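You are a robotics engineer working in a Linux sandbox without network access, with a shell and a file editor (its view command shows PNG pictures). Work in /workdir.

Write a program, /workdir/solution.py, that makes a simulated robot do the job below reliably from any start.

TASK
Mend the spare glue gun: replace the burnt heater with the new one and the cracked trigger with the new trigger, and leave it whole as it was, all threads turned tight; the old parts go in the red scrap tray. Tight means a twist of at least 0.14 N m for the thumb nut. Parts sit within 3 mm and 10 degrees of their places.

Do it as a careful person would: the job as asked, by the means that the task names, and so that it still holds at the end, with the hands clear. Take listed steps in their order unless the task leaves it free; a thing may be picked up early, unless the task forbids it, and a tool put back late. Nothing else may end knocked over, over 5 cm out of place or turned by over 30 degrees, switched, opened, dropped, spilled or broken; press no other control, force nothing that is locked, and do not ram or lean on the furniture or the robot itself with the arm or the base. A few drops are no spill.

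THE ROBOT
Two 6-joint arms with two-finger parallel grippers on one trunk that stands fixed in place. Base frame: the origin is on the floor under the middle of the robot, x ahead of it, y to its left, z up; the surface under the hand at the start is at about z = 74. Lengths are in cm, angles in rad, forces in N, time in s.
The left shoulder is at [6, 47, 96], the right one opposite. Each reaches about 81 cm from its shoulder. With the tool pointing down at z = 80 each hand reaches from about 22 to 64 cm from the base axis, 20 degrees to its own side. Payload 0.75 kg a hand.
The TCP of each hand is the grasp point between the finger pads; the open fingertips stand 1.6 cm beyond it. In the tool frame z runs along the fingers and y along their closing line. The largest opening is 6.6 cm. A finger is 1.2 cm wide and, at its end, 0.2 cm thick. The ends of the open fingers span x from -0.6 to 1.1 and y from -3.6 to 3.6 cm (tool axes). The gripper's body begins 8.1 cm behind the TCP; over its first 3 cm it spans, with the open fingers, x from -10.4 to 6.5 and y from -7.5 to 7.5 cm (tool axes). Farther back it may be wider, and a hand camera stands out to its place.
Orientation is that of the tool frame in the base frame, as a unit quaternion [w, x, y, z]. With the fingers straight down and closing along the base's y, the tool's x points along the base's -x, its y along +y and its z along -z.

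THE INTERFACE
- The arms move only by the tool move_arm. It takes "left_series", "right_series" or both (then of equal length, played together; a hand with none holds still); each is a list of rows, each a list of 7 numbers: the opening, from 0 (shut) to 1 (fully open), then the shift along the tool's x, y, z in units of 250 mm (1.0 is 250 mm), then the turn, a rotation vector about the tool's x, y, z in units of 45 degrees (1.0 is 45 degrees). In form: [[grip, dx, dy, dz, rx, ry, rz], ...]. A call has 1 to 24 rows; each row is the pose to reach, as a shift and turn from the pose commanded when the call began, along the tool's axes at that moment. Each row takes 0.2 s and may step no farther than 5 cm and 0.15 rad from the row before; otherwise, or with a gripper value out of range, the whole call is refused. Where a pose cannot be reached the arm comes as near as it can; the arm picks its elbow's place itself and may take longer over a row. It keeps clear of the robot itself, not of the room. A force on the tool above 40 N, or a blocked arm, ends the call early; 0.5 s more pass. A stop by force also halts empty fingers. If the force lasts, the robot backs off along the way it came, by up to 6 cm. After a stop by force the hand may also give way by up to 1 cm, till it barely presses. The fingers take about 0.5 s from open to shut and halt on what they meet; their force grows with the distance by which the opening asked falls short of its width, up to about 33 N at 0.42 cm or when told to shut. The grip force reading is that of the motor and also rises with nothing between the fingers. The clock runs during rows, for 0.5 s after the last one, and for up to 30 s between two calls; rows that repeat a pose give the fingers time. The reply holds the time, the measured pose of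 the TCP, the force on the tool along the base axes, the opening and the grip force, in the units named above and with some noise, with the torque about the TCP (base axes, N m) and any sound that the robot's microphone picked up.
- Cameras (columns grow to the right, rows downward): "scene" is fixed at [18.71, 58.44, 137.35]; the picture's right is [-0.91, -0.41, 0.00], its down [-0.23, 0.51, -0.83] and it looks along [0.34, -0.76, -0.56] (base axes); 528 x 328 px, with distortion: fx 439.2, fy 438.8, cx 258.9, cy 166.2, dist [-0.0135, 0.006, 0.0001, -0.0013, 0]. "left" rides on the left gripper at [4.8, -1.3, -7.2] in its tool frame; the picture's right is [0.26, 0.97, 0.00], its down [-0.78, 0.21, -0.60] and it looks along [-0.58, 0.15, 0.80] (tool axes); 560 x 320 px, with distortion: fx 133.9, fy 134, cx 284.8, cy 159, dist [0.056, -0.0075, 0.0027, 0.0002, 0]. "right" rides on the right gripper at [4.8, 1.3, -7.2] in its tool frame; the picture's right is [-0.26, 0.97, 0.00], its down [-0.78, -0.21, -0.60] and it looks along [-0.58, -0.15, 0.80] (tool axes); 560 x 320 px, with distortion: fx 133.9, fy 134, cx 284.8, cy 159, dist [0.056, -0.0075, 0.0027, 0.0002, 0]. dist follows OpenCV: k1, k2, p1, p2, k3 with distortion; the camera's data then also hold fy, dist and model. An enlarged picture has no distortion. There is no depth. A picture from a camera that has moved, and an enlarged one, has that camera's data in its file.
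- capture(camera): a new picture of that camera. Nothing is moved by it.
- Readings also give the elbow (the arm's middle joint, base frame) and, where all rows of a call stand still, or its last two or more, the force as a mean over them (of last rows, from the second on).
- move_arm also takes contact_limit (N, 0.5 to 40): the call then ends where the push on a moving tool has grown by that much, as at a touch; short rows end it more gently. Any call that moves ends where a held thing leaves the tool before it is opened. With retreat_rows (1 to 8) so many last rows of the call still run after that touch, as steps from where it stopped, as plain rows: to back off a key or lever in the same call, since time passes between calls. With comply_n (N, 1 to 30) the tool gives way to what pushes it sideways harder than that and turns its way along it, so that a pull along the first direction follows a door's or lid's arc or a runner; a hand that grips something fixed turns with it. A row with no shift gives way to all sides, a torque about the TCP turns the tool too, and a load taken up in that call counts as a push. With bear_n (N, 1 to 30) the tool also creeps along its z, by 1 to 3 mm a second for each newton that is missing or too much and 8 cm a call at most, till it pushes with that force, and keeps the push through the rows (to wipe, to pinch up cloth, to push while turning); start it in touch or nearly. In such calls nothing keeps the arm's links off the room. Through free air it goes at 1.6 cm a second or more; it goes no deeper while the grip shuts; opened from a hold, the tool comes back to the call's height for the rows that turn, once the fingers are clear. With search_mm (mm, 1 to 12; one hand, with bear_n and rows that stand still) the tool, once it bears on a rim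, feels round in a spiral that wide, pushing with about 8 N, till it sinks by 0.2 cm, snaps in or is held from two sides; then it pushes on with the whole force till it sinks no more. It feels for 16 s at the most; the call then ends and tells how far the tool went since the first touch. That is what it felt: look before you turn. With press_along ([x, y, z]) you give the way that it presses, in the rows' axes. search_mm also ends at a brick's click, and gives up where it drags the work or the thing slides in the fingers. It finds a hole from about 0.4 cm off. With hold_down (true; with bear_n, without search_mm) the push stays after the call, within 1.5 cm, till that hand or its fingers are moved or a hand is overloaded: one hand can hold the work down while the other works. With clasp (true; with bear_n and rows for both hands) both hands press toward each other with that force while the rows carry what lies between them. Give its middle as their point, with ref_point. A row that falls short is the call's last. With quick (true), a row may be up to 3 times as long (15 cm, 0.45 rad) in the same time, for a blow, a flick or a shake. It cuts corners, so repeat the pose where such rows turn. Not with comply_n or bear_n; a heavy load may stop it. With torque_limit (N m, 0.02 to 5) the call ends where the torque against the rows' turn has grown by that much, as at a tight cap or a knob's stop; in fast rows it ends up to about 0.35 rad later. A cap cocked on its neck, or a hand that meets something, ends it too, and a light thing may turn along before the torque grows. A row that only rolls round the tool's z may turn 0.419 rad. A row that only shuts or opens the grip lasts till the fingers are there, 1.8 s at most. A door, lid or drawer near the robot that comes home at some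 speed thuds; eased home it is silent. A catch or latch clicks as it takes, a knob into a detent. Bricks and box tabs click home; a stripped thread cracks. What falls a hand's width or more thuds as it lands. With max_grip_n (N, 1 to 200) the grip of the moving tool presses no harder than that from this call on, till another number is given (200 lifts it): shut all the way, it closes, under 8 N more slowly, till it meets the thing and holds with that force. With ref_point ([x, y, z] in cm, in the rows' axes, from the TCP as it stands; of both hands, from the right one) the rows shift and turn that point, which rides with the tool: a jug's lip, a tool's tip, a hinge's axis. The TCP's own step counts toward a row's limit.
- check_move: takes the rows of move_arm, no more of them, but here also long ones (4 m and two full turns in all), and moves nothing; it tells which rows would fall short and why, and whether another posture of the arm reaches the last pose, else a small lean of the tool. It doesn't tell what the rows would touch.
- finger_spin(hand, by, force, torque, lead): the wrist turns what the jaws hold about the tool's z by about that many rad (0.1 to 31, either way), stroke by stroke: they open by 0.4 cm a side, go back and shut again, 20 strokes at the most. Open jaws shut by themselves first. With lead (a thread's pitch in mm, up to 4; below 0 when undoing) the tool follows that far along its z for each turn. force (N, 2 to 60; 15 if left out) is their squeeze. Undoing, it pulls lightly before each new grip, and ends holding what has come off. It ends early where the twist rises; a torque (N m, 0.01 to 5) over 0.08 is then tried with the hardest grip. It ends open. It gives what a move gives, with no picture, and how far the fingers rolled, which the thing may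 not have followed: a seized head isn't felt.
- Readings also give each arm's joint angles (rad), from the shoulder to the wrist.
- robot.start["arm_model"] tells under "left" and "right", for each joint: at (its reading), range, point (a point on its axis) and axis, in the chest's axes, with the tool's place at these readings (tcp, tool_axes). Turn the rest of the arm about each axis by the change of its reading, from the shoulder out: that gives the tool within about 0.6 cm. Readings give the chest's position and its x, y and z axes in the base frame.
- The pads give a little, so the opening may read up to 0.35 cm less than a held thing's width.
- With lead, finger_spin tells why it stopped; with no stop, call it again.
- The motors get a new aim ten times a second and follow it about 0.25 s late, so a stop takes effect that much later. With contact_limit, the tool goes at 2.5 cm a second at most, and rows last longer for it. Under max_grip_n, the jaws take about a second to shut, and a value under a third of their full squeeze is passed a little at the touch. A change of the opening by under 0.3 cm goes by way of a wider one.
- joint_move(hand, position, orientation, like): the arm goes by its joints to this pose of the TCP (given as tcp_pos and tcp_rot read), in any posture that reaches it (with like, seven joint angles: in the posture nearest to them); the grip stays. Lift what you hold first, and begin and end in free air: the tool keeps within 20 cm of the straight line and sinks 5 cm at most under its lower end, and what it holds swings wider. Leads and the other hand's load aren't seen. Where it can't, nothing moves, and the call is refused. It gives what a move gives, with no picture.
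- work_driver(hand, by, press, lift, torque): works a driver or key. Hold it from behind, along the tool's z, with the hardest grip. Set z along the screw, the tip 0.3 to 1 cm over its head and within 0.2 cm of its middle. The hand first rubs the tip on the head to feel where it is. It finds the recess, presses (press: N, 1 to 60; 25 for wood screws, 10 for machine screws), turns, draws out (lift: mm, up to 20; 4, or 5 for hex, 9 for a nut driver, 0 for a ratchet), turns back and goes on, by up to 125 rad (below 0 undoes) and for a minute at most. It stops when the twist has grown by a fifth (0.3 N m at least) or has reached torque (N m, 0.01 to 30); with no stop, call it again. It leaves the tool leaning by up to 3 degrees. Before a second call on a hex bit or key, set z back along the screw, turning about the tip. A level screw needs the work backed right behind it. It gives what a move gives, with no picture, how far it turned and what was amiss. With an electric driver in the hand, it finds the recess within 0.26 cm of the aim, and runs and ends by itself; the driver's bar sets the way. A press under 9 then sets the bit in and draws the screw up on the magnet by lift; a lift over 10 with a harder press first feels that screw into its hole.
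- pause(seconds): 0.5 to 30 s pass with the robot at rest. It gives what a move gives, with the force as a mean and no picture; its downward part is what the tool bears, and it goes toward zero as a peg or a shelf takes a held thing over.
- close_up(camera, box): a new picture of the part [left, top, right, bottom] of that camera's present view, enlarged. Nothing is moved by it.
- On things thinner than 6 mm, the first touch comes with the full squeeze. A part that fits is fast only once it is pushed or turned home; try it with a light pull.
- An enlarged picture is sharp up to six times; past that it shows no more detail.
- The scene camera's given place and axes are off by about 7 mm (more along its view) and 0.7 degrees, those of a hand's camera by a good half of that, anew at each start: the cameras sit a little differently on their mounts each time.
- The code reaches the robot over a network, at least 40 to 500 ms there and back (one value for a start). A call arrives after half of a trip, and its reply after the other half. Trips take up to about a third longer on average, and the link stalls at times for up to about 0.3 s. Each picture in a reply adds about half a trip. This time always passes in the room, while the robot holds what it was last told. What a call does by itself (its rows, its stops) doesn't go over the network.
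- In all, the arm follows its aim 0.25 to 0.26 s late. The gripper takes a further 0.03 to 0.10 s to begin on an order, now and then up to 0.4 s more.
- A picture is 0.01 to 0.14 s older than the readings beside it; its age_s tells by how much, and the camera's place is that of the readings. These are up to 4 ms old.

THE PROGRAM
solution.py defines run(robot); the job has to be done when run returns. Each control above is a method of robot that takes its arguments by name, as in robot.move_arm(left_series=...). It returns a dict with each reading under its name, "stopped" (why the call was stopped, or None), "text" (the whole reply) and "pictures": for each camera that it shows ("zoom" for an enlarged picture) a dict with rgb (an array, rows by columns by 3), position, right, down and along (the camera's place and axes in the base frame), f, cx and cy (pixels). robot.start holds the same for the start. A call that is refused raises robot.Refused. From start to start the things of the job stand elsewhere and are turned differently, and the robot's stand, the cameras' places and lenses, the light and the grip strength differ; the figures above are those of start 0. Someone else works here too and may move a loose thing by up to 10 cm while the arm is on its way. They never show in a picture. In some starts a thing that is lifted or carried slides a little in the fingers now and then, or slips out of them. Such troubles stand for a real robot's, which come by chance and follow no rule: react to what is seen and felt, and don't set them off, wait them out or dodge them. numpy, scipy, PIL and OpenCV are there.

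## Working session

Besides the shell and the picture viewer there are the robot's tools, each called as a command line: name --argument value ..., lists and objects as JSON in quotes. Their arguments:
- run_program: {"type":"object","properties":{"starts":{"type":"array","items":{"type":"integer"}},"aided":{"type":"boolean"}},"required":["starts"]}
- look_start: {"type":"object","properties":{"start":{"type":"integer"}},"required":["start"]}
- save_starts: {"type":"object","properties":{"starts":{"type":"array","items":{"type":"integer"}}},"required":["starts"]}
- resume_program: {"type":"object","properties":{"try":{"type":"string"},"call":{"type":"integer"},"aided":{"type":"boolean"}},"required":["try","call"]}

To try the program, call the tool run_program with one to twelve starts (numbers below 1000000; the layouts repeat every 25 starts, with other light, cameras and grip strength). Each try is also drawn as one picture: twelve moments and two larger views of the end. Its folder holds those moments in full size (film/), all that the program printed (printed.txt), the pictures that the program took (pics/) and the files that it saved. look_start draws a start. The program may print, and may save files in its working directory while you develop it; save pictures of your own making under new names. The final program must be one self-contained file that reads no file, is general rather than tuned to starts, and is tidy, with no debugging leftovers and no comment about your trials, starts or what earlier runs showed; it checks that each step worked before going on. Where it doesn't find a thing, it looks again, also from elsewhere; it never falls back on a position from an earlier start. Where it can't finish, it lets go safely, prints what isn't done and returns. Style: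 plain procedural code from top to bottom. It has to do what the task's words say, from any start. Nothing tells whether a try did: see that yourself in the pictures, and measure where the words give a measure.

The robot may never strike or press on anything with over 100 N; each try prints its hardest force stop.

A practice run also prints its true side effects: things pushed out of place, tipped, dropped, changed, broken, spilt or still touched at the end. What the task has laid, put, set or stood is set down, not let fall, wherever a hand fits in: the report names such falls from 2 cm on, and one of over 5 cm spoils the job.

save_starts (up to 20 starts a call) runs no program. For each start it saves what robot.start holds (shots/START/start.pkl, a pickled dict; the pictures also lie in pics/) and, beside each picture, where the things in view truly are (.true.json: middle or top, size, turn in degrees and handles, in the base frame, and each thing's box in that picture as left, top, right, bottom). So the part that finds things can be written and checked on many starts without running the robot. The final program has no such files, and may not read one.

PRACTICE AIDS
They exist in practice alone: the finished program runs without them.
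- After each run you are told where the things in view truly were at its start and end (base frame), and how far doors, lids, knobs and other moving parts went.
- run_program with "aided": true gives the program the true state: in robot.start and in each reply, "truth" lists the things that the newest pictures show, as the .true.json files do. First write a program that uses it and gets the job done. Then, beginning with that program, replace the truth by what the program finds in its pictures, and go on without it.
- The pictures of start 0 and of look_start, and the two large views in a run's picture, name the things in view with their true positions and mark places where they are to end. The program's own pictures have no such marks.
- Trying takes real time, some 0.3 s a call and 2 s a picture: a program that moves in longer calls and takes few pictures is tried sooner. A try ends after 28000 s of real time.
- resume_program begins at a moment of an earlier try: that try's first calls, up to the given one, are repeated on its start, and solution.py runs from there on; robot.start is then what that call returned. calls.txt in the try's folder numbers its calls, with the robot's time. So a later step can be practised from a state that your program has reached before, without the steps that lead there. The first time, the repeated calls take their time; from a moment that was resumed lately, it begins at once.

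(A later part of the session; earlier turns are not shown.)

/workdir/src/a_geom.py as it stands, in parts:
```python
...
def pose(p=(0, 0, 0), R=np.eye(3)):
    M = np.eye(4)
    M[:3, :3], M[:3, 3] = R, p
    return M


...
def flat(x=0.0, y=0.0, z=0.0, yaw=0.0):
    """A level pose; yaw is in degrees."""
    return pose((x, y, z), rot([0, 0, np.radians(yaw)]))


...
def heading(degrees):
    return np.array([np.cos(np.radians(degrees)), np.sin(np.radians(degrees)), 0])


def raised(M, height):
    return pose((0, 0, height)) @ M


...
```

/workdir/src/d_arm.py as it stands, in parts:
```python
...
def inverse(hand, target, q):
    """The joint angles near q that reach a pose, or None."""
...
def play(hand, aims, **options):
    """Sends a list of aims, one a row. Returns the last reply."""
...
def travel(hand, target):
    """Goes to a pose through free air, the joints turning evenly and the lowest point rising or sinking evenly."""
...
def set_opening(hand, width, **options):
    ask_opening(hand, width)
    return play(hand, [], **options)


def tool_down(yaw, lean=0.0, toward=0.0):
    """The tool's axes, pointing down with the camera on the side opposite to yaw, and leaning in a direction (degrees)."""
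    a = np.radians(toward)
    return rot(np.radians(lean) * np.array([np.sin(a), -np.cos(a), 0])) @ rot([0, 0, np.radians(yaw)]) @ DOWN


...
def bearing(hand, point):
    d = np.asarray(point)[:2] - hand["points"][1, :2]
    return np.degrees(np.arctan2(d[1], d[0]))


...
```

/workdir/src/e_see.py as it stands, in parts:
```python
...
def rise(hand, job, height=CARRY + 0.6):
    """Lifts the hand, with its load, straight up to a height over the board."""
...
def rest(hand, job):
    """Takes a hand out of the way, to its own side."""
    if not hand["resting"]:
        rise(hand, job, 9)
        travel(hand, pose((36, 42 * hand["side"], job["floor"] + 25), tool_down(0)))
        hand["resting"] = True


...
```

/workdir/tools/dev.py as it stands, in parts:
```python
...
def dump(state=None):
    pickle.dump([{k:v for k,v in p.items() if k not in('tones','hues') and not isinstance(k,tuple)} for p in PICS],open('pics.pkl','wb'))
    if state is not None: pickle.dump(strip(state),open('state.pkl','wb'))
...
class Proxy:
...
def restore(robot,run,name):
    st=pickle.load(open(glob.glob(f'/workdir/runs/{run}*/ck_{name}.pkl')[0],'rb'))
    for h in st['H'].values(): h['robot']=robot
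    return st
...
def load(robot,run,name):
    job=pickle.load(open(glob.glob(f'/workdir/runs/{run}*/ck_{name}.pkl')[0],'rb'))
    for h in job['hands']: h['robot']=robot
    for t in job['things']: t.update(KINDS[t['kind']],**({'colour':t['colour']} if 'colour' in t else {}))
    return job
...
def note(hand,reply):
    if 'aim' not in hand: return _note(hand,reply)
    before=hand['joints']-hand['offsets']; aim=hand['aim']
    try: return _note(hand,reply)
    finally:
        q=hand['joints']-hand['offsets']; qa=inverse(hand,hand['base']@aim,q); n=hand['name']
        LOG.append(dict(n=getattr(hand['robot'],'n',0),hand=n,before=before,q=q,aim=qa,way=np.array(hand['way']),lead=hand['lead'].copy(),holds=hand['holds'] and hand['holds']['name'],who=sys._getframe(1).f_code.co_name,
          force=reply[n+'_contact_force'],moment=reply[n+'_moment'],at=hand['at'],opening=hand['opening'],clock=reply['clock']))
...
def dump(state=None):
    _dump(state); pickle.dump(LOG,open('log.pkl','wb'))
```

```bash
cd /workdir && python3 -c "
import pickle,numpy as np
np.set_printoptions(linewidth=220,precision=2,suppress=True)
L=pickle.load(open('runs/021_start0/raw.pkl','rb'))
p=L[0]
for l in L:
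    print(l['tag'].ljust(5),round(l['clock']-p['clock'],1),'err',(l['read']-l['aim'])[:3,3].round(2),'mv',((l['q']-p['q'])*1000).round(0).astype(int),'lead',((l['qa']-l['q'])*1000).round(0).astype(int),'leadA',((l['qa']-l['angles'])*1000).round(0).astype(int),'F',l['F'])
    p=l
"
```

```text
start 0.0 err [0.07 0.16 0.14] mv [0 0 0 0 0 0] lead [ -1 -23  49   0 -29  -1] leadA [ -2 -21  45   2 -26  -2] F [-5.0, -6.8, -1.0]
pause 1.2 err [0.07 0.17 0.15] mv [ 0  1 -2  0  1  0] lead [ -1 -24  51   0 -30  -1] leadA [ -2 -21  46   2 -26  -2] F [-5.4, -5.5, -0.8]
pause 1.1 err [0.08 0.17 0.15] mv [ 0  1 -1  0  1  0] lead [ -1 -24  52   0 -31  -1] leadA [ -2 -23  46   2 -26  -2] F [-5.2, -4.5, -1.1]
pause 1.0 err [0.08 0.18 0.15] mv [ 0  1 -2  0  1  0] lead [ -1 -25  54   0 -31  -1] leadA [ -2 -23  48   2 -28  -2] F [-3.8, -5.3, -0.5]
pause 3.6 err [0.08 0.19 0.14] mv [ 0  1 -1  0  0  0] lead [ -1 -26  55   0 -32  -1] leadA [ -2 -23  50   2 -28  -2] F [-3.2, -5.0, -0.9]
ma    0.7 err [0.08 0.2  0.14] mv [ 0  1 -2  0  1  0] lead [ -1 -27  57   0 -33  -1] leadA [ -2 -23  50   2 -28  -2] F [-3.5, -3.8, 0.1]
ma    0.8 err [0.08 0.2  0.14] mv [0 0 0 0 0 0] lead [ -1 -27  57   0 -33  -1] leadA [ -2 -25  50   2 -28  -2] F [-3.8, -3.8, -0.6]
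ma    0.7 err [0.08 0.2  0.13] mv [0 0 1 0 0 0] lead [ -1 -27  56   0 -32  -1] leadA [ -2 -25  50   3 -28  -2] F [-3.7, -3.3, -0.5]
ma    0.8 err [0.08 0.2  0.13] mv [0 0 0 0 0 0] lead [ -1 -27  56   0 -32  -1] leadA [ -2 -25  50   3 -28  -2] F [-3.6, -3.7, -0.3]
ma    0.8 err [0.08 0.21 0.13] mv [ 0  1 -2  0  1  0] lead [ -1 -28  58   0 -33  -1] leadA [ -2 -25  50   3 -28  -2] F [-3.2, -3.9, -0.8]
jm    0.8 err [-0.21 -0.1  -1.62] mv [  0   0  59   1 -33  -1] lead [ -1 -27  -1  -1   0   0] leadA [ -2 -25  -4   0   2  -1] F [4.0, 4.4, 0.9]
jm    0.8 err [-0.23 -0.14 -1.73] mv [ 0  1  2 -1  0  0] lead [ -1 -28  -3   0   0   0] leadA [ -2 -25  -9   0   4  -1] F [4.8, 4.3, -0.5]
jm    0.7 err [-0.23 -0.14 -1.73] mv [0 0 0 0 0 0] lead [ -1 -28  -3   0   0   0] leadA [ -2 -25  -9   0   4  -1] F [5.2, 4.9, 0.8]
jm    0.8 err [-0.24 -0.15 -1.73] mv [ 0 -1  3  0 -1  0] lead [ -1 -27  -6   0   1   0] leadA [ -2 -25 -11   0   4  -1] F [5.5, 4.5, 0.4]
jm    0.7 err [-0.24 -0.15 -1.73] mv [0 0 0 0 0 2] lead [ -1 -27  -6   0   1  -2] leadA [  0 -25 -11   0   4  -1] F [4.3, 4.0, 0.4]
pause 1.3 err [-0.23 -0.16 -1.73] mv [0 0 0 0 0 0] lead [ -1 -26  -6   0   1  -2] leadA [  0 -25 -11   0   4  -1] F [3.1, 4.3, 0.5]
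pause 1.1 err [-0.23 -0.16 -1.72] mv [0 0 0 0 0 0] lead [ -1 -27  -6   0   1  -2] leadA [  0 -23 -11   0   4  -1] F [3.6, 4.7, -0.4]
jm    0.8 err [-0.27 -0.2  -1.92] mv [  0  -1  22  -1 -18   0] lead [ -1 -27 -11   0   4  -2] leadA [  0 -25 -15   0   6  -1] F [5.3, 5.8, 0.4]
pause 1.1 err [-0.26 -0.2  -1.91] mv [-1 -1  2  2 -2 -1] lead [ -1 -26 -13  -1   6  -1] leadA [  0 -25 -15   0   6  -1] F [2.3, 2.1, -0.5]
jm    0.8 err [-0.24 -0.19 -1.77] mv [  0  -1  11  -1 -11   0] lead [ -1 -26  -8   0   3  -2] leadA [  0 -26  -9   0   2  -2] F [3.7, 5.5, -0.5]
pause 1.0 err [-0.24 -0.2  -1.77] mv [ 0 -1  1  0 -1  0] lead [ -1 -26  -9   0   3  -1] leadA [  0 -26 -11   0   3  -2] F [4.2, 4.6, 0.8]
jm    0.8 err [-0.2  -0.13 -1.64] mv [  0   2   5   0 -10  -2] lead [ -1 -29   1  -1  -1   0] leadA [  0 -26  -4   0   0   0] F [3.7, 5.2, 0.0]
pause 1.1 err [-0.2  -0.13 -1.64] mv [0 0 0 0 0 0] lead [ -1 -29   1  -1  -1   0] leadA [  0 -26  -4   0   2   0] F [3.9, 4.5, 1.1]
jm    0.8 err [-0.26 -0.21 -1.75] mv [  0  -3  22  -1 -17   0] lead [ -1 -26  -7   0   2   0] leadA [  0 -27  -8   0   1   0] F [5.4, 5.3, 0.2]
pause 1.0 err [-0.26 -0.22 -1.75] mv [ 0 -1  1  0 -1  0] lead [ -1 -26  -9   0   3   0] leadA [  0 -25  -8   0   3   0] F [4.6, 6.0, 0.2]
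jm    0.8 err [-0.25 -0.19 -1.66] mv [  1   1   9  -1 -11   0] lead [ -1 -26  -5   1   1   0] leadA [  0 -24  -5   0   2  -1] F [4.2, 5.4, 1.0]
pause 1.0 err [-0.25 -0.2  -1.66] mv [ 0 -1  1  0 -1  0] lead [ -1 -26  -6   1   1   0] leadA [  0 -24  -7   0   2  -1] F [4.3, 3.9, 0.5]
jm    0.8 err [-0.23 -0.17 -1.52] mv [ 0  2  5  2 -8  1] lead [ -1 -27   1  -1  -3  -2] leadA [  0 -24  -4   0  -1  -1] F [5.2, 5.2, 0.4]
pause 1.0 err [-0.29 -0.24 -1.74] mv [ 0 -2 11  0 -6  0] lead [ -1 -25 -10   0   3  -2] leadA [  0 -24 -12   0   5  -1] F [5.2, 5.1, -0.1]
jm    0.8 err [-0.3  -0.27 -1.67] mv [  0  -1  12   0 -12  -1] lead [ -1 -23 -10   0   2  -1] leadA [  0 -23 -12   0   2   1] F [4.3, 5.6, 0.5]
pause 1.1 err [-0.3  -0.27 -1.67] mv [0 0 0 0 0 0] lead [ -1 -23 -10   0   2  -1] leadA [  0 -23 -12   0   4   1] F [4.0, 5.5, 0.2]
jm    0.8 err [-0.29 -0.27 -1.61] mv [  0  -2  14   1 -16  -1] lead [ -1 -21 -14  -1   6  -1] leadA [  0 -22 -13   0   4   0] F [4.1, 4.7, 0.5]
pause 1.0 err [-0.28 -0.27 -1.61] mv [ 0  0 -1  0  0  0] lead [  0 -21 -13  -1   5  -1] leadA [  0 -20 -13   0   4   0] F [3.2, 4.5, -0.5]
jm    0.8 err [-0.28 -0.24 -1.44] mv [  0  -1   9   1 -11   0] lead [ -1 -19 -12  -1   5  -1] leadA [  0 -18 -12   0   3   0] F [3.0, 4.2, -0.3]
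pause 1.1 err [-0.28 -0.25 -1.45] mv [ 0  0  1  0 -1  0] lead [  0 -18 -13  -1   5  -1] leadA [  0 -18 -12   0   5   0] F [3.8, 3.9, -0.4]
jm    0.8 err [-0.23 -0.2  -1.24] mv [ 0  2  2  1 -7  0] lead [  0 -18  -6  -2   1  -1] leadA [  0 -16  -9   0   2   0] F [1.8, 3.0, 1.0]
pause 1.0 err [-0.23 -0.21 -1.26] mv [ 0  0  1  0 -1  0] lead [  0 -18  -7  -2   2  -1] leadA [  0 -16  -9   0   2   0] F [2.7, 3.3, 1.0]
jm    0.8 err [-0.3  -0.28 -1.7 ] mv [ 0  1 -1 -1  5  1] lead [ -1 -21 -16  -1   8  -1] leadA [  0 -18 -21   0  12   0] F [-0.8, 0.2, -0.8]
jm    0.8 err [-0.35 -0.34 -1.76] mv [ 0 -4 -4 -1 11 -1] lead [ -1 -19 -22   0   9   1] leadA [  0 -20 -20   0   7   0] F [-2.2, -2.5, -1.4]
jm    0.7 err [-0.37 -0.35 -1.95] mv [ 0  0 -6  1  8  0] lead [  0 -20 -27  -1  13   1] leadA [  0 -21 -24   0  11   1] F [-1.4, -2.4, -0.5]
jm    0.8 err [-0.41 -0.43 -2.19] mv [ 0  1 -7 -1 12  0] lead [  0 -22 -31   0  14   1] leadA [  0 -22 -30   0  13   1] F [-1.5, -2.0, -0.8]
jm    0.8 err [-0.37 -0.4  -2.18] mv [  0   1 -16   0  15   0] lead [  0 -24 -27   0  12   1] leadA [  0 -22 -30   0  12   1] F [-1.6, -2.5, -2.4]
jm    0.7 err [-0.3  -0.32 -1.93] mv [  0   1 -24   0  20   0] lead [  0 -25 -16  -1   5   1] leadA [  0 -22 -22   0   8   2] F [-1.8, -2.2, -1.1]
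jm    0.8 err [-0.29 -0.31 -1.92] mv [  0   0 -14   0  14   0] lead [  0 -25 -16  -1   5   1] leadA [  0 -21 -22   0   9   2] F [-1.8, -3.3, -1.0]
jm    0.8 err [-0.35 -0.38 -2.15] mv [ 0 -3  1 -1  5  0] lead [  0 -21 -31   0  13   1] leadA [  0 -21 -32   0  14   2] F [-1.6, -1.3, -1.1]
jm    0.8 err [-0.31 -0.35 -2.03] mv [  0  -1 -15   0  13  -2] lead [  0 -19 -32  -1  14   4] leadA [  0 -20 -31   0  11   3] F [-2.1, -1.7, -1.7]
jm    0.8 err [-0.25 -0.27 -1.76] mv [  0  -1 -21   1  16   0] lead [  0 -16 -28  -2  13   4] leadA [  0 -18 -25   0  13   3] F [-3.3, -4.1, -0.8]
jm    0.8 err [-0.21 -0.22 -1.54] mv [  0   4 -29  -1  23   1] lead [  0 -18 -17  -1   6   3] leadA [  0 -15 -24   0  10   4] F [-3.7, -4.4, -1.1]
jm    0.8 err [-0.27 -0.3  -1.78] mv [-1 -6  6  1  2  0] lead [  0  -9 -42  -2  21   4] leadA [  0 -12 -37   0  18   4] F [-2.2, -3.2, -0.7]
jm    0.8 err [-0.18 -0.21 -1.27] mv [  0   5 -41  -2  29   1] lead [  0 -10 -23   0   8   3] leadA [  0  -6 -28   0  13   4] F [-4.6, -5.1, -1.3]
jm    0.8 err [-0.18 -0.21 -1.1 ] mv [ -1  -3 -13   2  12   0] lead [  1  -2 -34  -2  15   4] leadA [  0  -1 -35   0  16   5] F [-5.0, -5.4, -0.3]
ma    0.9 err [-0.08 -0.08 -0.71] mv [  1  -2   3  -1 -11   0] lead [  0  -5 -13  -1   7   3] leadA [ 0 -8 -9  0  4  4] F [1.1, 1.0, 2.3]
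ma    1.0 err [-0.1  -0.11 -0.82] mv [  0   1  15   1 -11  -1] lead [  0 -11  -6  -2   1   3] leadA [  2 -12  -6   0  -1   4] F [2.1, 1.9, 1.3]
ma    0.9 err [-0.13 -0.16 -1.07] mv [ -1   2  17   2 -13  -1] lead [  1 -16  -4  -3  -2   4] leadA [  2 -15  -7   0   0   4] F [1.5, 1.1, 0.8]
ma    1.0 err [-0.16 -0.2  -1.42] mv [  1   0  25  -2 -21   2] lead [  1 -19 -11  -1   4   2] leadA [  2 -18 -13  -2   6   3] F [3.7, 4.5, 1.0]
ma    0.9 err [-0.18 -0.19 -1.54] mv [  1   4  10  -1 -11   0] lead [  0 -24  -5  -1   0   1] leadA [  2 -20 -13  -2   4   3] F [4.1, 4.2, 0.6]
ma    1.0 err [-0.18 -0.22 -1.43] mv [ -1  -4  18   2 -15  -1] lead [  1 -21  -7  -2   0   2] leadA [  2 -21  -7  -2   0   2] F [3.3, 3.8, 1.3]
ma    1.0 err [-0.11 -0.09 -1.04] mv [ 0  3 -5  1 -3  0] lead [  1 -25  13  -3 -10   1] leadA [  2 -21   6  -2  -7   2] F [-0.3, 0.2, 0.8]
ma    0.9 err [-0.18 -0.22 -1.5 ] mv [  0  -2  32  -1 -25  -1] lead [  1 -23  -5  -2   1   2] leadA [  2 -22  -8  -2   3   2] F [4.5, 4.5, 0.5]
ma    1.0 err [-0.1  -0.11 -1.3 ] mv [  0   2   2   1 -10   2] lead [  1 -25   5  -3  -2   0] leadA [  2 -21  -2  -2   2   1] F [1.8, 3.6, 0.7]
ma    0.9 err [-0.09 -0.08 -1.1 ] mv [  1  -2  11  -2 -12  -1] lead [  0 -22   7  -1  -3   1] leadA [  2 -21   3  -2  -1   1] F [2.1, 3.2, 1.7]
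ma    1.0 err [-0.05 -0.05 -0.86] mv [ 0  0  5  1 -8  1] lead [  0 -21  13  -2  -7  -1] leadA [  2 -20   9  -2  -7   1] F [0.9, 1.8, 0.7]
ma    0.9 err [-0.01 -0.02 -0.63] mv [ 0  0  5  1 -8 -1] lead [  1 -20  18  -2 -11   0] leadA [  2 -19  15  -2 -10   0] F [-0.2, -0.8, 1.7]
ma    1.0 err [ 0.01  0.02 -0.59] mv [  0   1  11   1 -14   0] lead [  1 -19  18  -3  -9   0] leadA [  2 -17  14  -2  -7   0] F [0.7, 0.9, 1.1]
ma    0.9 err [-0.1  -0.11 -0.87] mv [  0  -1  24  -1 -18   0] lead [  0 -17   3  -2  -3   0] leadA [  2 -16   3  -2  -3   0] F [2.7, 2.4, 0.8]
ma    1.0 err [-0.15 -0.18 -1.25] mv [ 0  0 -1  1  5 -2] lead [  1 -19  -5  -2   4   2] leadA [  2 -18  -8  -2   5   0] F [-0.3, -1.1, 0.0]
ma    1.0 err [-0.24 -0.28 -1.47] mv [ 1 -1 -4 -3 12  1] lead [  0 -19 -12   0   4   1] leadA [  2 -20 -11  -2   4   0] F [-2.3, -1.7, -0.3]
ma    0.9 err [-0.29 -0.35 -1.75] mv [-1 -2  0  2  5  1] lead [  1 -18 -23  -2  11   0] leadA [  2 -21 -19  -2   7   1] F [1.7, 1.5, -0.1]
ma    1.0 err [-0.29 -0.34 -1.76] mv [  0   3 -18  -1  18  -1] lead [  0 -22 -16  -1   5   2] leadA [  2 -21 -18  -2   5   1] F [-2.7, -2.5, -1.5]
ma    1.0 err [-0.23 -0.3  -1.57] mv [ -1  -1 -17   0  16   0] lead [  1 -21 -11  -2   2   2] leadA [  2 -21 -11  -2   2   1] F [-3.1, -3.9, -0.2]
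ma    0.9 err [-0.29 -0.33 -1.74] mv [  0   1 -10   1  13   1] lead [  1 -23 -14  -2   2   2] leadA [  2 -22 -15  -2   3   2] F [-2.1, -2.8, -2.1]
ma    0.9 err [-0.22 -0.28 -1.72] mv [  0  -1 -11  -1   8   0] lead [  1 -21 -16  -2   7   2] leadA [  2 -21 -15  -2   5   2] F [-2.9, -3.2, -1.1]
ma    1.0 err [-0.3  -0.36 -1.95] mv [  0   2 -10   0  15   0] lead [  1 -23 -21  -2   6   2] leadA [  2 -21 -25  -2   9   2] F [-1.4, -2.0, -2.1]
ma    1.0 err [-0.35 -0.44 -2.28] mv [ 0 -3  4 -1  2  0] lead [  1 -18 -41  -1  18   3] leadA [  2 -20 -40  -2  17   3] F [-1.6, -1.7, -1.9]
ma    0.9 err [-0.32 -0.4  -2.19] mv [  0   1 -18  -1  16   1] lead [  0 -18 -39   0  18   2] leadA [  2 -18 -41  -2  18   3] F [-1.3, -2.6, -1.5]
ma    1.0 err [-0.21 -0.26 -1.53] mv [  0   3 -41   2  30  -1] lead [  1 -18 -16  -2   4   4] leadA [  2 -13 -24  -2   8   4] F [0.4, 0.7, 0.3]
ma    0.9 err [-0.22 -0.29 -1.77] mv [ 0 -2 -1  0  3  0] lead [  1 -13 -35  -2  17   4] leadA [  2 -10 -39  -2  20   4] F [0.0, -0.2, -0.4]
ma    1.0 err [-0.26 -0.34 -1.73] mv [ 0 -4 -7  0 11  0] lead [  1  -4 -49  -2  23   5] leadA [  2  -6 -46  -2  21   4] F [-3.4, -4.0, -1.9]
ma    1.0 err [-0.12 -0.17 -1.04] mv [  0   4 -45   1  28   3] lead [  1  -4 -28  -3  14   2] leadA [  2  -3 -31  -2  16   3] F [-4.6, -6.1, -1.6]
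slow  1.5 err [-0.08 -0.13 -0.75] mv [ 1 -2  8 -2 -9  0] lead [  1  -7 -12  -1   4   2] leadA [ 2 -8 -9 -2  2  2] F [-0.5, 0.2, 0.1]
slow  1.6 err [-0.17 -0.21 -1.39] mv [  0   4  27   1 -19  -1] lead [  1 -15 -18  -1   6   2] leadA [  2 -12 -21  -2  10   2] F [3.0, 4.8, 0.1]
slow  1.6 err [-0.12 -0.2  -1.38] mv [ -1  -3  19   0 -19  -1] lead [  1 -15 -17  -2   9   2] leadA [  2 -15 -15  -2   7   2] F [-0.6, -1.7, 0.2]
slow  1.5 err [-0.16 -0.21 -1.54] mv [  0   3  12   1 -11   0] lead [  1 -21 -11  -2   4   2] leadA [  2 -18 -16  -2   7   1] F [4.3, 5.4, 1.1]
slow  1.6 err [-0.14 -0.18 -1.39] mv [  0   0   9  -1 -10   2] lead [  1 -22  -3  -1   0   0] leadA [  2 -20  -8  -2   3   1] F [1.6, 2.0, 0.2]
slow  1.5 err [-0.14 -0.2  -1.37] mv [ -1   1  10   1 -10  -1] lead [  1 -25   2  -2  -5   0] leadA [  2 -21  -5  -2  -2   0] F [1.6, 1.3, 0.4]
slow  1.6 err [-0.16 -0.24 -1.61] mv [  0  -3  28   0 -24  -1] lead [  1 -22 -11  -2   5   1] leadA [  2 -21 -11  -2   5   0] F [1.4, 2.3, 0.6]
slow  1.6 err [-0.12 -0.19 -1.25] mv [ 1  0  1 -2 -5  1] lead [  1 -22   1   0  -4   0] leadA [  2 -22   1  -2  -4   0] F [1.1, 0.2, 0.8]
slow  1.5 err [-0.13 -0.17 -1.33] mv [  0   2  13   0 -14   0] lead [  0 -24   2   0  -2  -1] leadA [  2 -21  -2  -2   2  -1] F [3.6, 3.3, 0.6]
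slow  1.6 err [-0.18 -0.24 -1.44] mv [ -1  -2  21   1 -18  -1] lead [  1 -21  -8  -1   2   0] leadA [  2 -21  -7  -2   3   1] F [3.4, 4.6, 0.7]
slow  1.5 err [-0.14 -0.19 -1.05] mv [ 0 -3  7  1 -9 -1] lead [  1 -16  -3  -2  -1   0] leadA [  2 -20   4  -2  -7   1] F [-0.4, 0.6, -0.1]
slow  1.6 err [-0.11 -0.12 -1.08] mv [  1   5   5  -1 -11  -1] lead [  0 -20   3  -1  -2   1] leadA [  2 -19   1  -2   1   0] F [2.3, 3.3, 1.2]
slow  1.5 err [-0.04 -0.09 -0.77] mv [ 0 -1  5 -1 -8  0] lead [  1 -17   8  -1  -5   1] leadA [  2 -17   7  -2  -4   0] F [0.9, 2.1, 0.7]
slow  1.6 err [-0.15 -0.2  -0.93] mv [  0   1  17   2 -12  -1] lead [  1 -16   1  -2  -5   2] leadA [  2 -15   0  -2  -3   2] F [1.3, 1.0, 0.8]
cl    1.0 err [-0.15 -0.2  -1.34] mv [0 0 0 0 0 0] lead [  1 -18  -9  -2   7   2] leadA [  2 -17 -12  -2   9   2] F [0.3, 1.0, -0.5]
cl    1.2 err [-0.26 -0.3  -1.58] mv [ 0 -1 -3  0 11  2] lead [  1 -19 -17  -2   8   0] leadA [  2 -19 -15  -2   6   2] F [-3.3, -4.1, -0.7]
cl    1.0 err [-0.23 -0.29 -1.63] mv [  0   2 -15  -2  14   1] lead [  0 -21 -13  -1   5   0] leadA [  2 -20 -15  -2   7   3] F [-2.9, -3.3, -1.7]
cl    0.9 err [-0.3  -0.38 -2.01] mv [ 0 -2  3  1  3  0] lead [  1 -21 -27  -1  15   1] leadA [  2 -21 -26  -2  13   3] F [-1.4, -2.9, -1.8]
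cl    1.0 err [-0.33 -0.41 -2.06] mv [ -1   0 -12   2  15  -2] lead [  2 -21 -28  -4  12   3] leadA [  2 -21 -26  -2  12   3] F [-2.2, -1.7, -1.7]
cl    0.9 err [-0.31 -0.38 -2.03] mv [  1   0 -15  -3  14   2] lead [  0 -21 -26  -1  11   2] leadA [  2 -22 -25  -2  11   4] F [-1.8, -2.9, -1.9]
cl    1.0 err [-0.33 -0.44 -2.16] mv [ -1   1 -12   1  15   0] lead [  1 -23 -28  -1  10   3] leadA [  2 -21 -32  -2  12   4] F [-1.7, -1.2, -1.7]
cl    1.0 err [-0.32 -0.42 -2.23] mv [ 0 -2 -8 -1  8  1] lead [  1 -20 -35   0  17   2] leadA [  2 -21 -37  -2  17   4] F [2.7, 3.2, -1.0]
cl    0.9 err [-0.31 -0.39 -2.06] mv [  0   0 -18   2  18   0] lead [  1 -19 -32  -2  13   3] leadA [  2 -18 -34  -2  15   5] F [-1.1, -3.3, -1.4]
cl    1.0 err [-0.36 -0.47 -2.4 ] mv [ 0  0 -1  1  6  0] lead [  1 -17 -48  -3  22   3] leadA [  2 -16 -50  -2  23   5] F [-1.4, -0.3, -2.1]
cl    1.0 err [-0.3  -0.38 -2.23] mv [  0   2 -22  -1  16  -1] lead [  1 -16 -44  -2  22   5] leadA [  2 -13 -48  -2  26   6] F [-1.8, -2.1, -1.1]
cl    0.9 err [-0.19 -0.28 -1.66] mv [  0  -2 -28   0  20   0] lead [  1 -10 -35  -2  18   5] leadA [  2 -10 -37  -2  18   6] F [-3.8, -4.4, -1.0]
cl    1.0 err [-0.13 -0.22 -1.1 ] mv [  0   0 -32   0  25   1] lead [  1  -6 -25  -2  11   5] leadA [  2  -6 -27  -2  11   6] F [-5.2, -5.3, -0.9]
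cl    0.9 err [-0.2  -0.31 -1.48] mv [ 0  0  0 -1  6  0] lead [  1  -1 -48  -1  23   5] leadA [  2  -1 -51  -2  25   7] F [-1.4, -2.1, -0.4]
```

```bash
cd /workdir && cat > solution.py <<'E'
exec(open('/workdir/tools/dev.py').read())
def run(robot):
    robot=Proxy(robot,153)
    old=restore(robot,'015_start0','parked0'); L,R=old['H']['left'],old['H']['right']
    for h in (L,R): h.update(lead=LEAD.copy(),way=np.zeros(6),resting=False,holds=None)
    job={'hands':[L,R],'things':[],'overviews':{},'floor':old['gun'][2,3],'squeeze':15}
    rest(L,job); rise(R,job)
    raw=[]
    def rec(tag):
        r=robot.last
        raw.append(dict(tag=tag,aim=R['aim'].copy(),read=R['read'].copy(),angles=R['angles'].copy(),q=R['joints']-R['offsets'],qa=inverse(R,R['aim'],R['angles']),F=r['right_contact_force'],clock=r['clock']))
    def wait(s=0.5): note(R,robot.pause(seconds=s)); rec('pause')
    def jm(aim,tag='jm'):
        like=np.insert(inverse(R,aim,R['angles']),2,0); x,y,z,w=Rotation.from_matrix(aim[:3,:3]).as_quat()
        r=robot.joint_move(hand='right',position=aim[:3,3].tolist(),orientation=[w,x,y,z],like=like.tolist()); R['aim']=aim; note(R,r); rec(tag)
    def ma(aims,tag='ma',**k): play(R,aims,**k); rec(tag)
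    T=pose((45,-2,job['floor']+9),tool_down(30))
    travel(R,T); rec('start')
    A=R['aim']; jm(A); jm(A)
    side=heading(bearing(R,T[:3,3])+90)
    for d in (0.01,0.05,0.15,0.5):
        for k in range(8): A=pose(side*d*(-1)**k)@A; jm(A,f'jm{d}')
        for k in range(8): A=pose(side*d*(-1)**k)@A; ma([A,A],f'ma{d}')
    for k in range(6): set_opening(R,(1,4)[k%2]); rec('grip')
    for k in range(6): A=A@flat(yaw=20*(-1)**k); ma([A,A],'roll')
    for k in range(4): jm(A); ma([A,A])
    for k in range(24): A=raised(A,-0.1); jm(A,'dn.1')
    pickle.dump(raw,open('raw.pkl','wb'))
E
```

```text
(no output)
```

resume_program --try "015_start0" --call 153

```text
start 0: the program ran to its end; ended at 449 s after 112 calls; force stops 0; side effects: none; picture: runs/022_start0/film.png
truly, at the start (base frame, cm): new heater middle [50.4, -33.0, 76.2], turned -21.0 degrees; new trigger middle [32.3, -2.1, 76.2], turned 169.0 degrees; glue gun cover middle [43.2, -0.7, 77.3], turned -90.0 degrees; thumb nut middle [49.4, -1.5, 78.7], turned -90.0 degrees; thumb nut middle [38.8, -6.2, 78.7], turned -90.0 degrees; burnt heater middle [48.2, 4.4, 76.5], turned -90.0 degrees; cracked trigger middle [43.2, -1.6, 76.4], turned -90.0 degrees; red scrap tray top [43.3, -18.9, 75.6], turned 75.0 degrees; beige project board middle [40.5, 0.0, 75.0], turned -90.0 degrees; glue gun body middle [43.2, -0.8, 77.1], turned -90.0 degrees; red scrap tray middle [43.3, -18.9, 76.4], turned -105.0 degrees; glue gun leaflet middle [70.0, 6.9, 87.3], turned -85.0 degrees
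truly, at the end (base frame, cm): new heater middle [50.4, -33.0, 76.2], turned -21.0 degrees; new trigger middle [32.3, -2.1, 76.2], turned 169.0 degrees; glue gun cover middle [43.2, -0.8, 77.3], turned -90.0 degrees; thumb nut middle [28.4, -9.6, 75.8], turned 37.0 degrees; thumb nut middle [32.4, -9.9, 75.8], turned -45.0 degrees; burnt heater middle [48.2, 4.3, 76.5], turned -90.0 degrees; cracked trigger middle [43.1, -1.7, 76.4], turned -89.0 degrees; red scrap tray top [43.3, -18.9, 75.6], turned 75.0 degrees; glue gun body middle [43.2, -0.8, 77.1], turned -90.0 degrees; beige project board middle [40.5, 0.0, 75.0], turned -90.0 degrees; red scrap tray middle [43.3, -18.9, 76.4], turned -105.0 degrees; glue gun leaflet middle [70.0, 6.9, 87.3], turned -85.0 degrees
```

```bash
cd /workdir && cat > tools/raw.py <<'E'
import pickle,numpy as np,sys
np.set_printoptions(linewidth=220,precision=2,suppress=True)
L=pickle.load(open(sys.argv[1],'rb'))
p=L[0]; print(p['q'])
for l in L:
    print(l['tag'].ljust(6),'err',(l['read']-l['aim'])[:3,3].round(2),'lead',((l['qa']-l['q'])*1000).round(0).astype(int)[[0,1,2,4]],'A',((l['qa']-l['angles'])*1000).round(0).astype(int)[[0,1,2,4]])
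    p=l
E
python3 tools/raw.py runs/022_start0/raw.pkl
```

```text
[0.86 1.15 0.35 0.03 1.63 0.35]
start  err [ 0.08  0.18 -0.07] lead [ -1 -48  93 -50] A [  0 -46  85 -46]
jm     err [-0.37 -0.32 -2.38] lead [ -1 -44   8  -5] A [  0 -37  -5   2]
jm     err [-0.37 -0.32 -2.36] lead [ -1 -44   8  -6] A [  0 -37  -5   2]
jm0.01 err [-0.36 -0.33 -2.35] lead [ -1 -39   0   0] A [  0 -37  -5   1]
jm0.01 err [-0.37 -0.32 -2.33] lead [ -1 -39   0  -1] A [  0 -37  -5   1]
jm0.01 err [-0.43 -0.39 -2.5 ] lead [ -1 -36 -11   4] A [  0 -35 -12   4]
jm0.01 err [-0.44 -0.42 -2.56] lead [ -1 -36 -15   6] A [  0 -35 -18   6]
jm0.01 err [-0.43 -0.43 -2.54] lead [ -1 -36 -14   5] A [  0 -34 -18   6]
jm0.01 err [-0.44 -0.42 -2.53] lead [ -1 -36 -14   5] A [  0 -34 -18   8]
jm0.01 err [-0.43 -0.43 -2.51] lead [ -1 -36 -13   4] A [  0 -34 -19   8]
jm0.01 err [-0.45 -0.42 -2.48] lead [  0 -36 -12   3] A [  0 -32 -19   8]
ma0.01 err [-0.37 -0.35 -2.04] lead [ -1 -29 -11   3] A [  0 -32  -5  -1]
ma0.01 err [-0.42 -0.39 -2.34] lead [ -1 -33 -13   4] A [  0 -32 -16   6]
ma0.01 err [-0.41 -0.4  -2.33] lead [ -1 -33 -13   4] A [  0 -32 -16   6]
ma0.01 err [-0.42 -0.39 -2.31] lead [ -1 -32 -13   4] A [  0 -30 -16   6]
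ma0.01 err [-0.41 -0.4  -2.29] lead [ -1 -32 -12   3] A [  0 -30 -18   6]
ma0.01 err [-0.41 -0.37 -2.27] lead [ -1 -31 -14   5] A [  0 -30 -18   6]
ma0.01 err [-0.4  -0.38 -2.25] lead [ -1 -31 -14   5] A [  0 -30 -18   6]
ma0.01 err [-0.41 -0.38 -2.22] lead [ -1 -30 -15   5] A [  0 -28 -18   6]
jm0.05 err [-0.34 -0.39 -2.11] lead [  0 -32  -7   0] A [  1 -28 -14   2]
jm0.05 err [-0.45 -0.4  -2.35] lead [ -1 -29 -21   8] A [  0 -28 -21   8]
jm0.05 err [-0.41 -0.44 -2.34] lead [  0 -29 -20   8] A [  1 -28 -23   8]
jm0.05 err [-0.44 -0.39 -2.31] lead [ -1 -31 -16   5] A [  0 -28 -23   8]
jm0.05 err [-0.37 -0.44 -2.28] lead [  0 -32 -12   3] A [  1 -27 -23   8]
jm0.05 err [-0.4  -0.4  -2.25] lead [ -1 -33  -9   1] A [  0 -27 -21   8]
jm0.05 err [-0.36 -0.43 -2.23] lead [  0 -30 -15   5] A [  1 -27 -21   8]
jm0.05 err [-0.41 -0.39 -2.21] lead [ -1 -26 -22   9] A [  0 -27 -21   8]
ma0.05 err [-0.37 -0.43 -2.21] lead [  0 -26 -22   9] A [  1 -27 -21   8]
ma0.05 err [-0.41 -0.39 -2.2 ] lead [ -1 -26 -22   9] A [  0 -27 -21   8]
ma0.05 err [-0.37 -0.43 -2.18] lead [  0 -26 -21   8] A [  1 -25 -23   8]
ma0.05 err [-0.35 -0.32 -1.85] lead [ -1 -26 -10   2] A [  0 -25 -12   2]
ma0.05 err [-0.28 -0.33 -1.87] lead [  1 -28  -6   1] A [  1 -25 -12   4]
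ma0.05 err [-0.32 -0.29 -1.87] lead [ -1 -24 -14   7] A [  0 -25 -14   6]
ma0.05 err [-0.27 -0.33 -1.86] lead [  0 -25 -12   6] A [  1 -25 -14   6]
ma0.05 err [-0.32 -0.3  -1.84] lead [  0 -27  -7   1] A [  0 -25 -14   4]
jm0.15 err [-0.21 -0.41 -1.89] lead [  2 -26 -12   4] A [  2 -25 -16   6]
jm0.15 err [-0.33 -0.31 -1.88] lead [  0 -26 -12   4] A [  0 -25 -16   6]
jm0.15 err [-0.22 -0.42 -1.9 ] lead [  2 -24 -16   6] A [  2 -25 -16   6]
jm0.15 err [-0.34 -0.32 -1.89] lead [  0 -24 -15   6] A [  0 -23 -18   6]
jm0.15 err [-0.23 -0.48 -2.04] lead [  2 -28 -13   4] A [  2 -23 -21   8]
jm0.15 err [-0.39 -0.37 -2.15] lead [ -1 -25 -21  10] A [  0 -23 -26  11]
jm0.15 err [-0.27 -0.48 -2.13] lead [  2 -25 -22  10] A [  2 -23 -26  11]
jm0.15 err [-0.4  -0.4  -2.05] lead [ -1 -22 -25  10] A [  0 -23 -24   8]
ma0.15 err [-0.16 -0.37 -1.57] lead [  2 -22  -8   2] A [  2 -22  -9   2]
ma0.15 err [-0.31 -0.29 -1.65] lead [ -1 -25  -6  -1] A [  0 -23 -11   2]
ma0.15 err [-0.2  -0.39 -1.66] lead [  2 -24  -8   0] A [  2 -23 -12   2]
ma0.15 err [-0.32 -0.32 -1.78] lead [  0 -25  -9   1] A [  0 -23 -16   6]
ma0.15 err [-0.21 -0.42 -1.78] lead [  2 -25 -10   2] A [  2 -22 -18   6]
ma0.15 err [-0.43 -0.4  -2.11] lead [ -1 -23 -24   9] A [  0 -22 -28   9]
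ma0.15 err [-0.19 -0.4  -1.47] lead [  2 -20 -10   0] A [  2 -22  -9  -1]
ma0.15 err [-0.3  -0.28 -1.53] lead [ -1 -22  -7  -1] A [  0 -22 -11   1]
jm0.5  err [-0.2  -0.43 -1.72] lead [  2 -21 -16   5] A [  3 -22 -18   4]
jm0.5  err [-0.38 -0.2  -1.74] lead [ -2 -28  -3  -1] A [ -2 -22 -18   6]
jm0.5  err [-0.14 -0.49 -1.87] lead [  4 -24 -14   5] A [  4 -20 -23   9]
jm0.5  err [-0.46 -0.25 -1.83] lead [ -3 -28  -6  -2] A [ -2 -20 -21   6]
jm0.5  err [-0.18 -0.51 -1.96] lead [  4 -19 -27  13] A [  4 -20 -24  11]
jm0.5  err [-0.47 -0.22 -1.77] lead [ -3 -23 -14   4] A [ -4 -20 -19   6]
jm0.5  err [-0.13 -0.48 -1.62] lead [  4 -22 -11   1] A [  4 -20 -14   4]
jm0.5  err [-0.44 -0.26 -1.89] lead [ -2 -21 -20   9] A [ -2 -20 -23   9]
ma0.5  err [-0.2  -0.51 -1.93] lead [  3 -20 -24  10] A [  3 -20 -26  11]
ma0.5  err [-0.43 -0.37 -2.16] lead [ -2 -22 -28  13] A [  0 -20 -33  15]
ma0.5  err [-0.32 -0.63 -2.38] lead [  3 -19 -42  19] A [  3 -20 -42  18]
ma0.5  err [-0.53 -0.55 -2.58] lead [  0 -18 -50  23] A [  0 -20 -49  23]
ma0.5  err [-0.31 -0.62 -2.32] lead [  3 -24 -30  10] A [  3 -18 -42  18]
ma0.5  err [-0.47 -0.4  -2.08] lead [ -1 -14 -42  20] A [  0 -18 -35  15]
ma0.5  err [-0.25 -0.48 -1.95] lead [  2 -13 -40  21] A [  3 -18 -30  15]
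ma0.5  err [-0.46 -0.35 -2.19] lead [ -2 -19 -35  18] A [ -2 -18 -38  20]
grip   err [-0.5  -0.4  -2.21] lead [ -2 -18 -38  17] A [ -2 -16 -40  18]
grip   err [-0.51 -0.4  -2.16] lead [ -2 -17 -38  16] A [ -2 -16 -40  16]
grip   err [-0.5  -0.39 -2.1 ] lead [ -2 -12 -46  22] A [ -2 -16 -38  16]
grip   err [-0.49 -0.38 -2.07] lead [ -2 -14 -42  19] A [ -2 -16 -38  16]
grip   err [-0.48 -0.42 -2.14] lead [ -1 -18 -36  15] A [ -2 -15 -42  18]
grip   err [-0.47 -0.41 -2.11] lead [ -1 -13 -45  22] A [  0 -15 -42  18]
roll   err [-0.4  -0.34 -1.74] lead [ -1 -19 -20   5] A [  0 -15 -29  11]
roll   err [-0.44 -0.31 -1.81] lead [ -2 -16 -28  11] A [  0 -15 -31  13]
roll   err [-0.36 -0.3  -1.59] lead [ -2 -15 -23   8] A [  0 -15 -25   9]
roll   err [-0.4  -0.34 -1.91] lead [ -1 -13 -37  19] A [  0 -15 -37  18]
roll   err [-0.28 -0.18 -1.07] lead [ -1 -16  -5  -3] A [  0 -16  -3  -5]
roll   err [-0.37 -0.29 -1.64] lead [ -2 -16 -23   9] A [  0 -16 -23   8]
jm     err [-0.37 -0.29 -1.63] lead [ -2 -16 -23   9] A [  0 -16 -23   8]
ma     err [-0.36 -0.29 -1.63] lead [ -2 -17 -21   8] A [  0 -16 -23   8]
jm     err [-0.36 -0.29 -1.62] lead [ -2 -17 -21   8] A [  0 -16 -23   8]
ma     err [-0.36 -0.29 -1.62] lead [ -2 -17 -21   8] A [  0 -16 -23   8]
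jm     err [-0.36 -0.28 -1.61] lead [ -2 -17 -19   7] A [  0 -16 -23   8]
ma     err [-0.35 -0.28 -1.61] lead [ -2 -18 -17   6] A [  0 -16 -23   8]
jm     err [-0.35 -0.28 -1.61] lead [ -1 -15 -23  10] A [  0 -16 -23   9]
ma     err [-0.35 -0.28 -1.6 ] lead [ -1 -15 -23   9] A [  0 -16 -23   9]
dn.1   err [-0.29 -0.23 -1.55] lead [ -1 -19 -15   7] A [  0 -16 -20  12]
dn.1   err [-0.34 -0.28 -1.64] lead [ -1 -17 -20   9] A [  0 -16 -23  11]
dn.1   err [-0.34 -0.28 -1.54] lead [ -1 -18 -17   5] A [  0 -15 -19   7]
dn.1   err [-0.38 -0.34 -1.89] lead [ -1 -17 -29  14] A [  0 -17 -29  15]
dn.1   err [-0.38 -0.34 -1.79] lead [ -1 -17 -25  11] A [  0 -16 -28  12]
dn.1   err [-0.35 -0.3  -1.69] lead [ -1 -13 -30  16] A [  0 -16 -24  11]
dn.1   err [-0.35 -0.3  -1.59] lead [ -1 -13 -27  13] A [  0 -16 -21   8]
dn.1   err [-0.35 -0.3  -1.48] lead [ -1 -13 -23   9] A [  0 -16 -18   4]
dn.1   err [-0.32 -0.26 -1.38] lead [ -1 -16 -14   4] A [  0 -16 -14   5]
dn.1   err [-0.36 -0.32 -1.74] lead [ -1 -16 -25  13] A [  0 -16 -27  14]
dn.1   err [-0.36 -0.32 -1.64] lead [ -1 -16 -22  10] A [  0 -16 -24  11]
dn.1   err [-0.34 -0.3  -1.54] lead [ -1 -19 -13   4] A [  0 -16 -21   9]
dn.1   err [-0.34 -0.3  -1.44] lead [ -1 -19 -10   0] A [  0 -15 -18   6]
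dn.1   err [-0.31 -0.27 -1.34] lead [  0 -17 -10   2] A [  0 -15 -15   4]
dn.1   err [-0.35 -0.32 -1.57] lead [ -1 -18 -16   6] A [  0 -15 -24  12]
dn.1   err [-0.35 -0.32 -1.47] lead [ -1 -18 -14   3] A [  0 -15 -22   9]
dn.1   err [-0.34 -0.3  -1.37] lead [ -1 -16 -13   2] A [  0 -14 -19   8]
dn.1   err [-0.33 -0.3  -1.27] lead [  0 -14 -14   2] A [  0 -14 -16   5]
dn.1   err [-0.31 -0.28 -1.2 ] lead [ -1 -14 -13   2] A [  0 -14 -14   3]
dn.1   err [-0.35 -0.3  -1.47] lead [ -1 -12 -26  13] A [  0 -13 -23  13]
dn.1   err [-0.33 -0.31 -1.49] lead [ -1 -13 -24  13] A [  0 -13 -25  13]
dn.1   err [-0.33 -0.31 -1.39] lead [ -1 -12 -22  10] A [  0 -12 -24  10]
dn.1   err [-0.33 -0.31 -1.29] lead [ -1 -12 -20   7] A [  0 -12 -20   7]
dn.1   err [-0.32 -0.3  -1.19] lead [ -1 -13 -15   3] A [  0 -11 -17   4]
```

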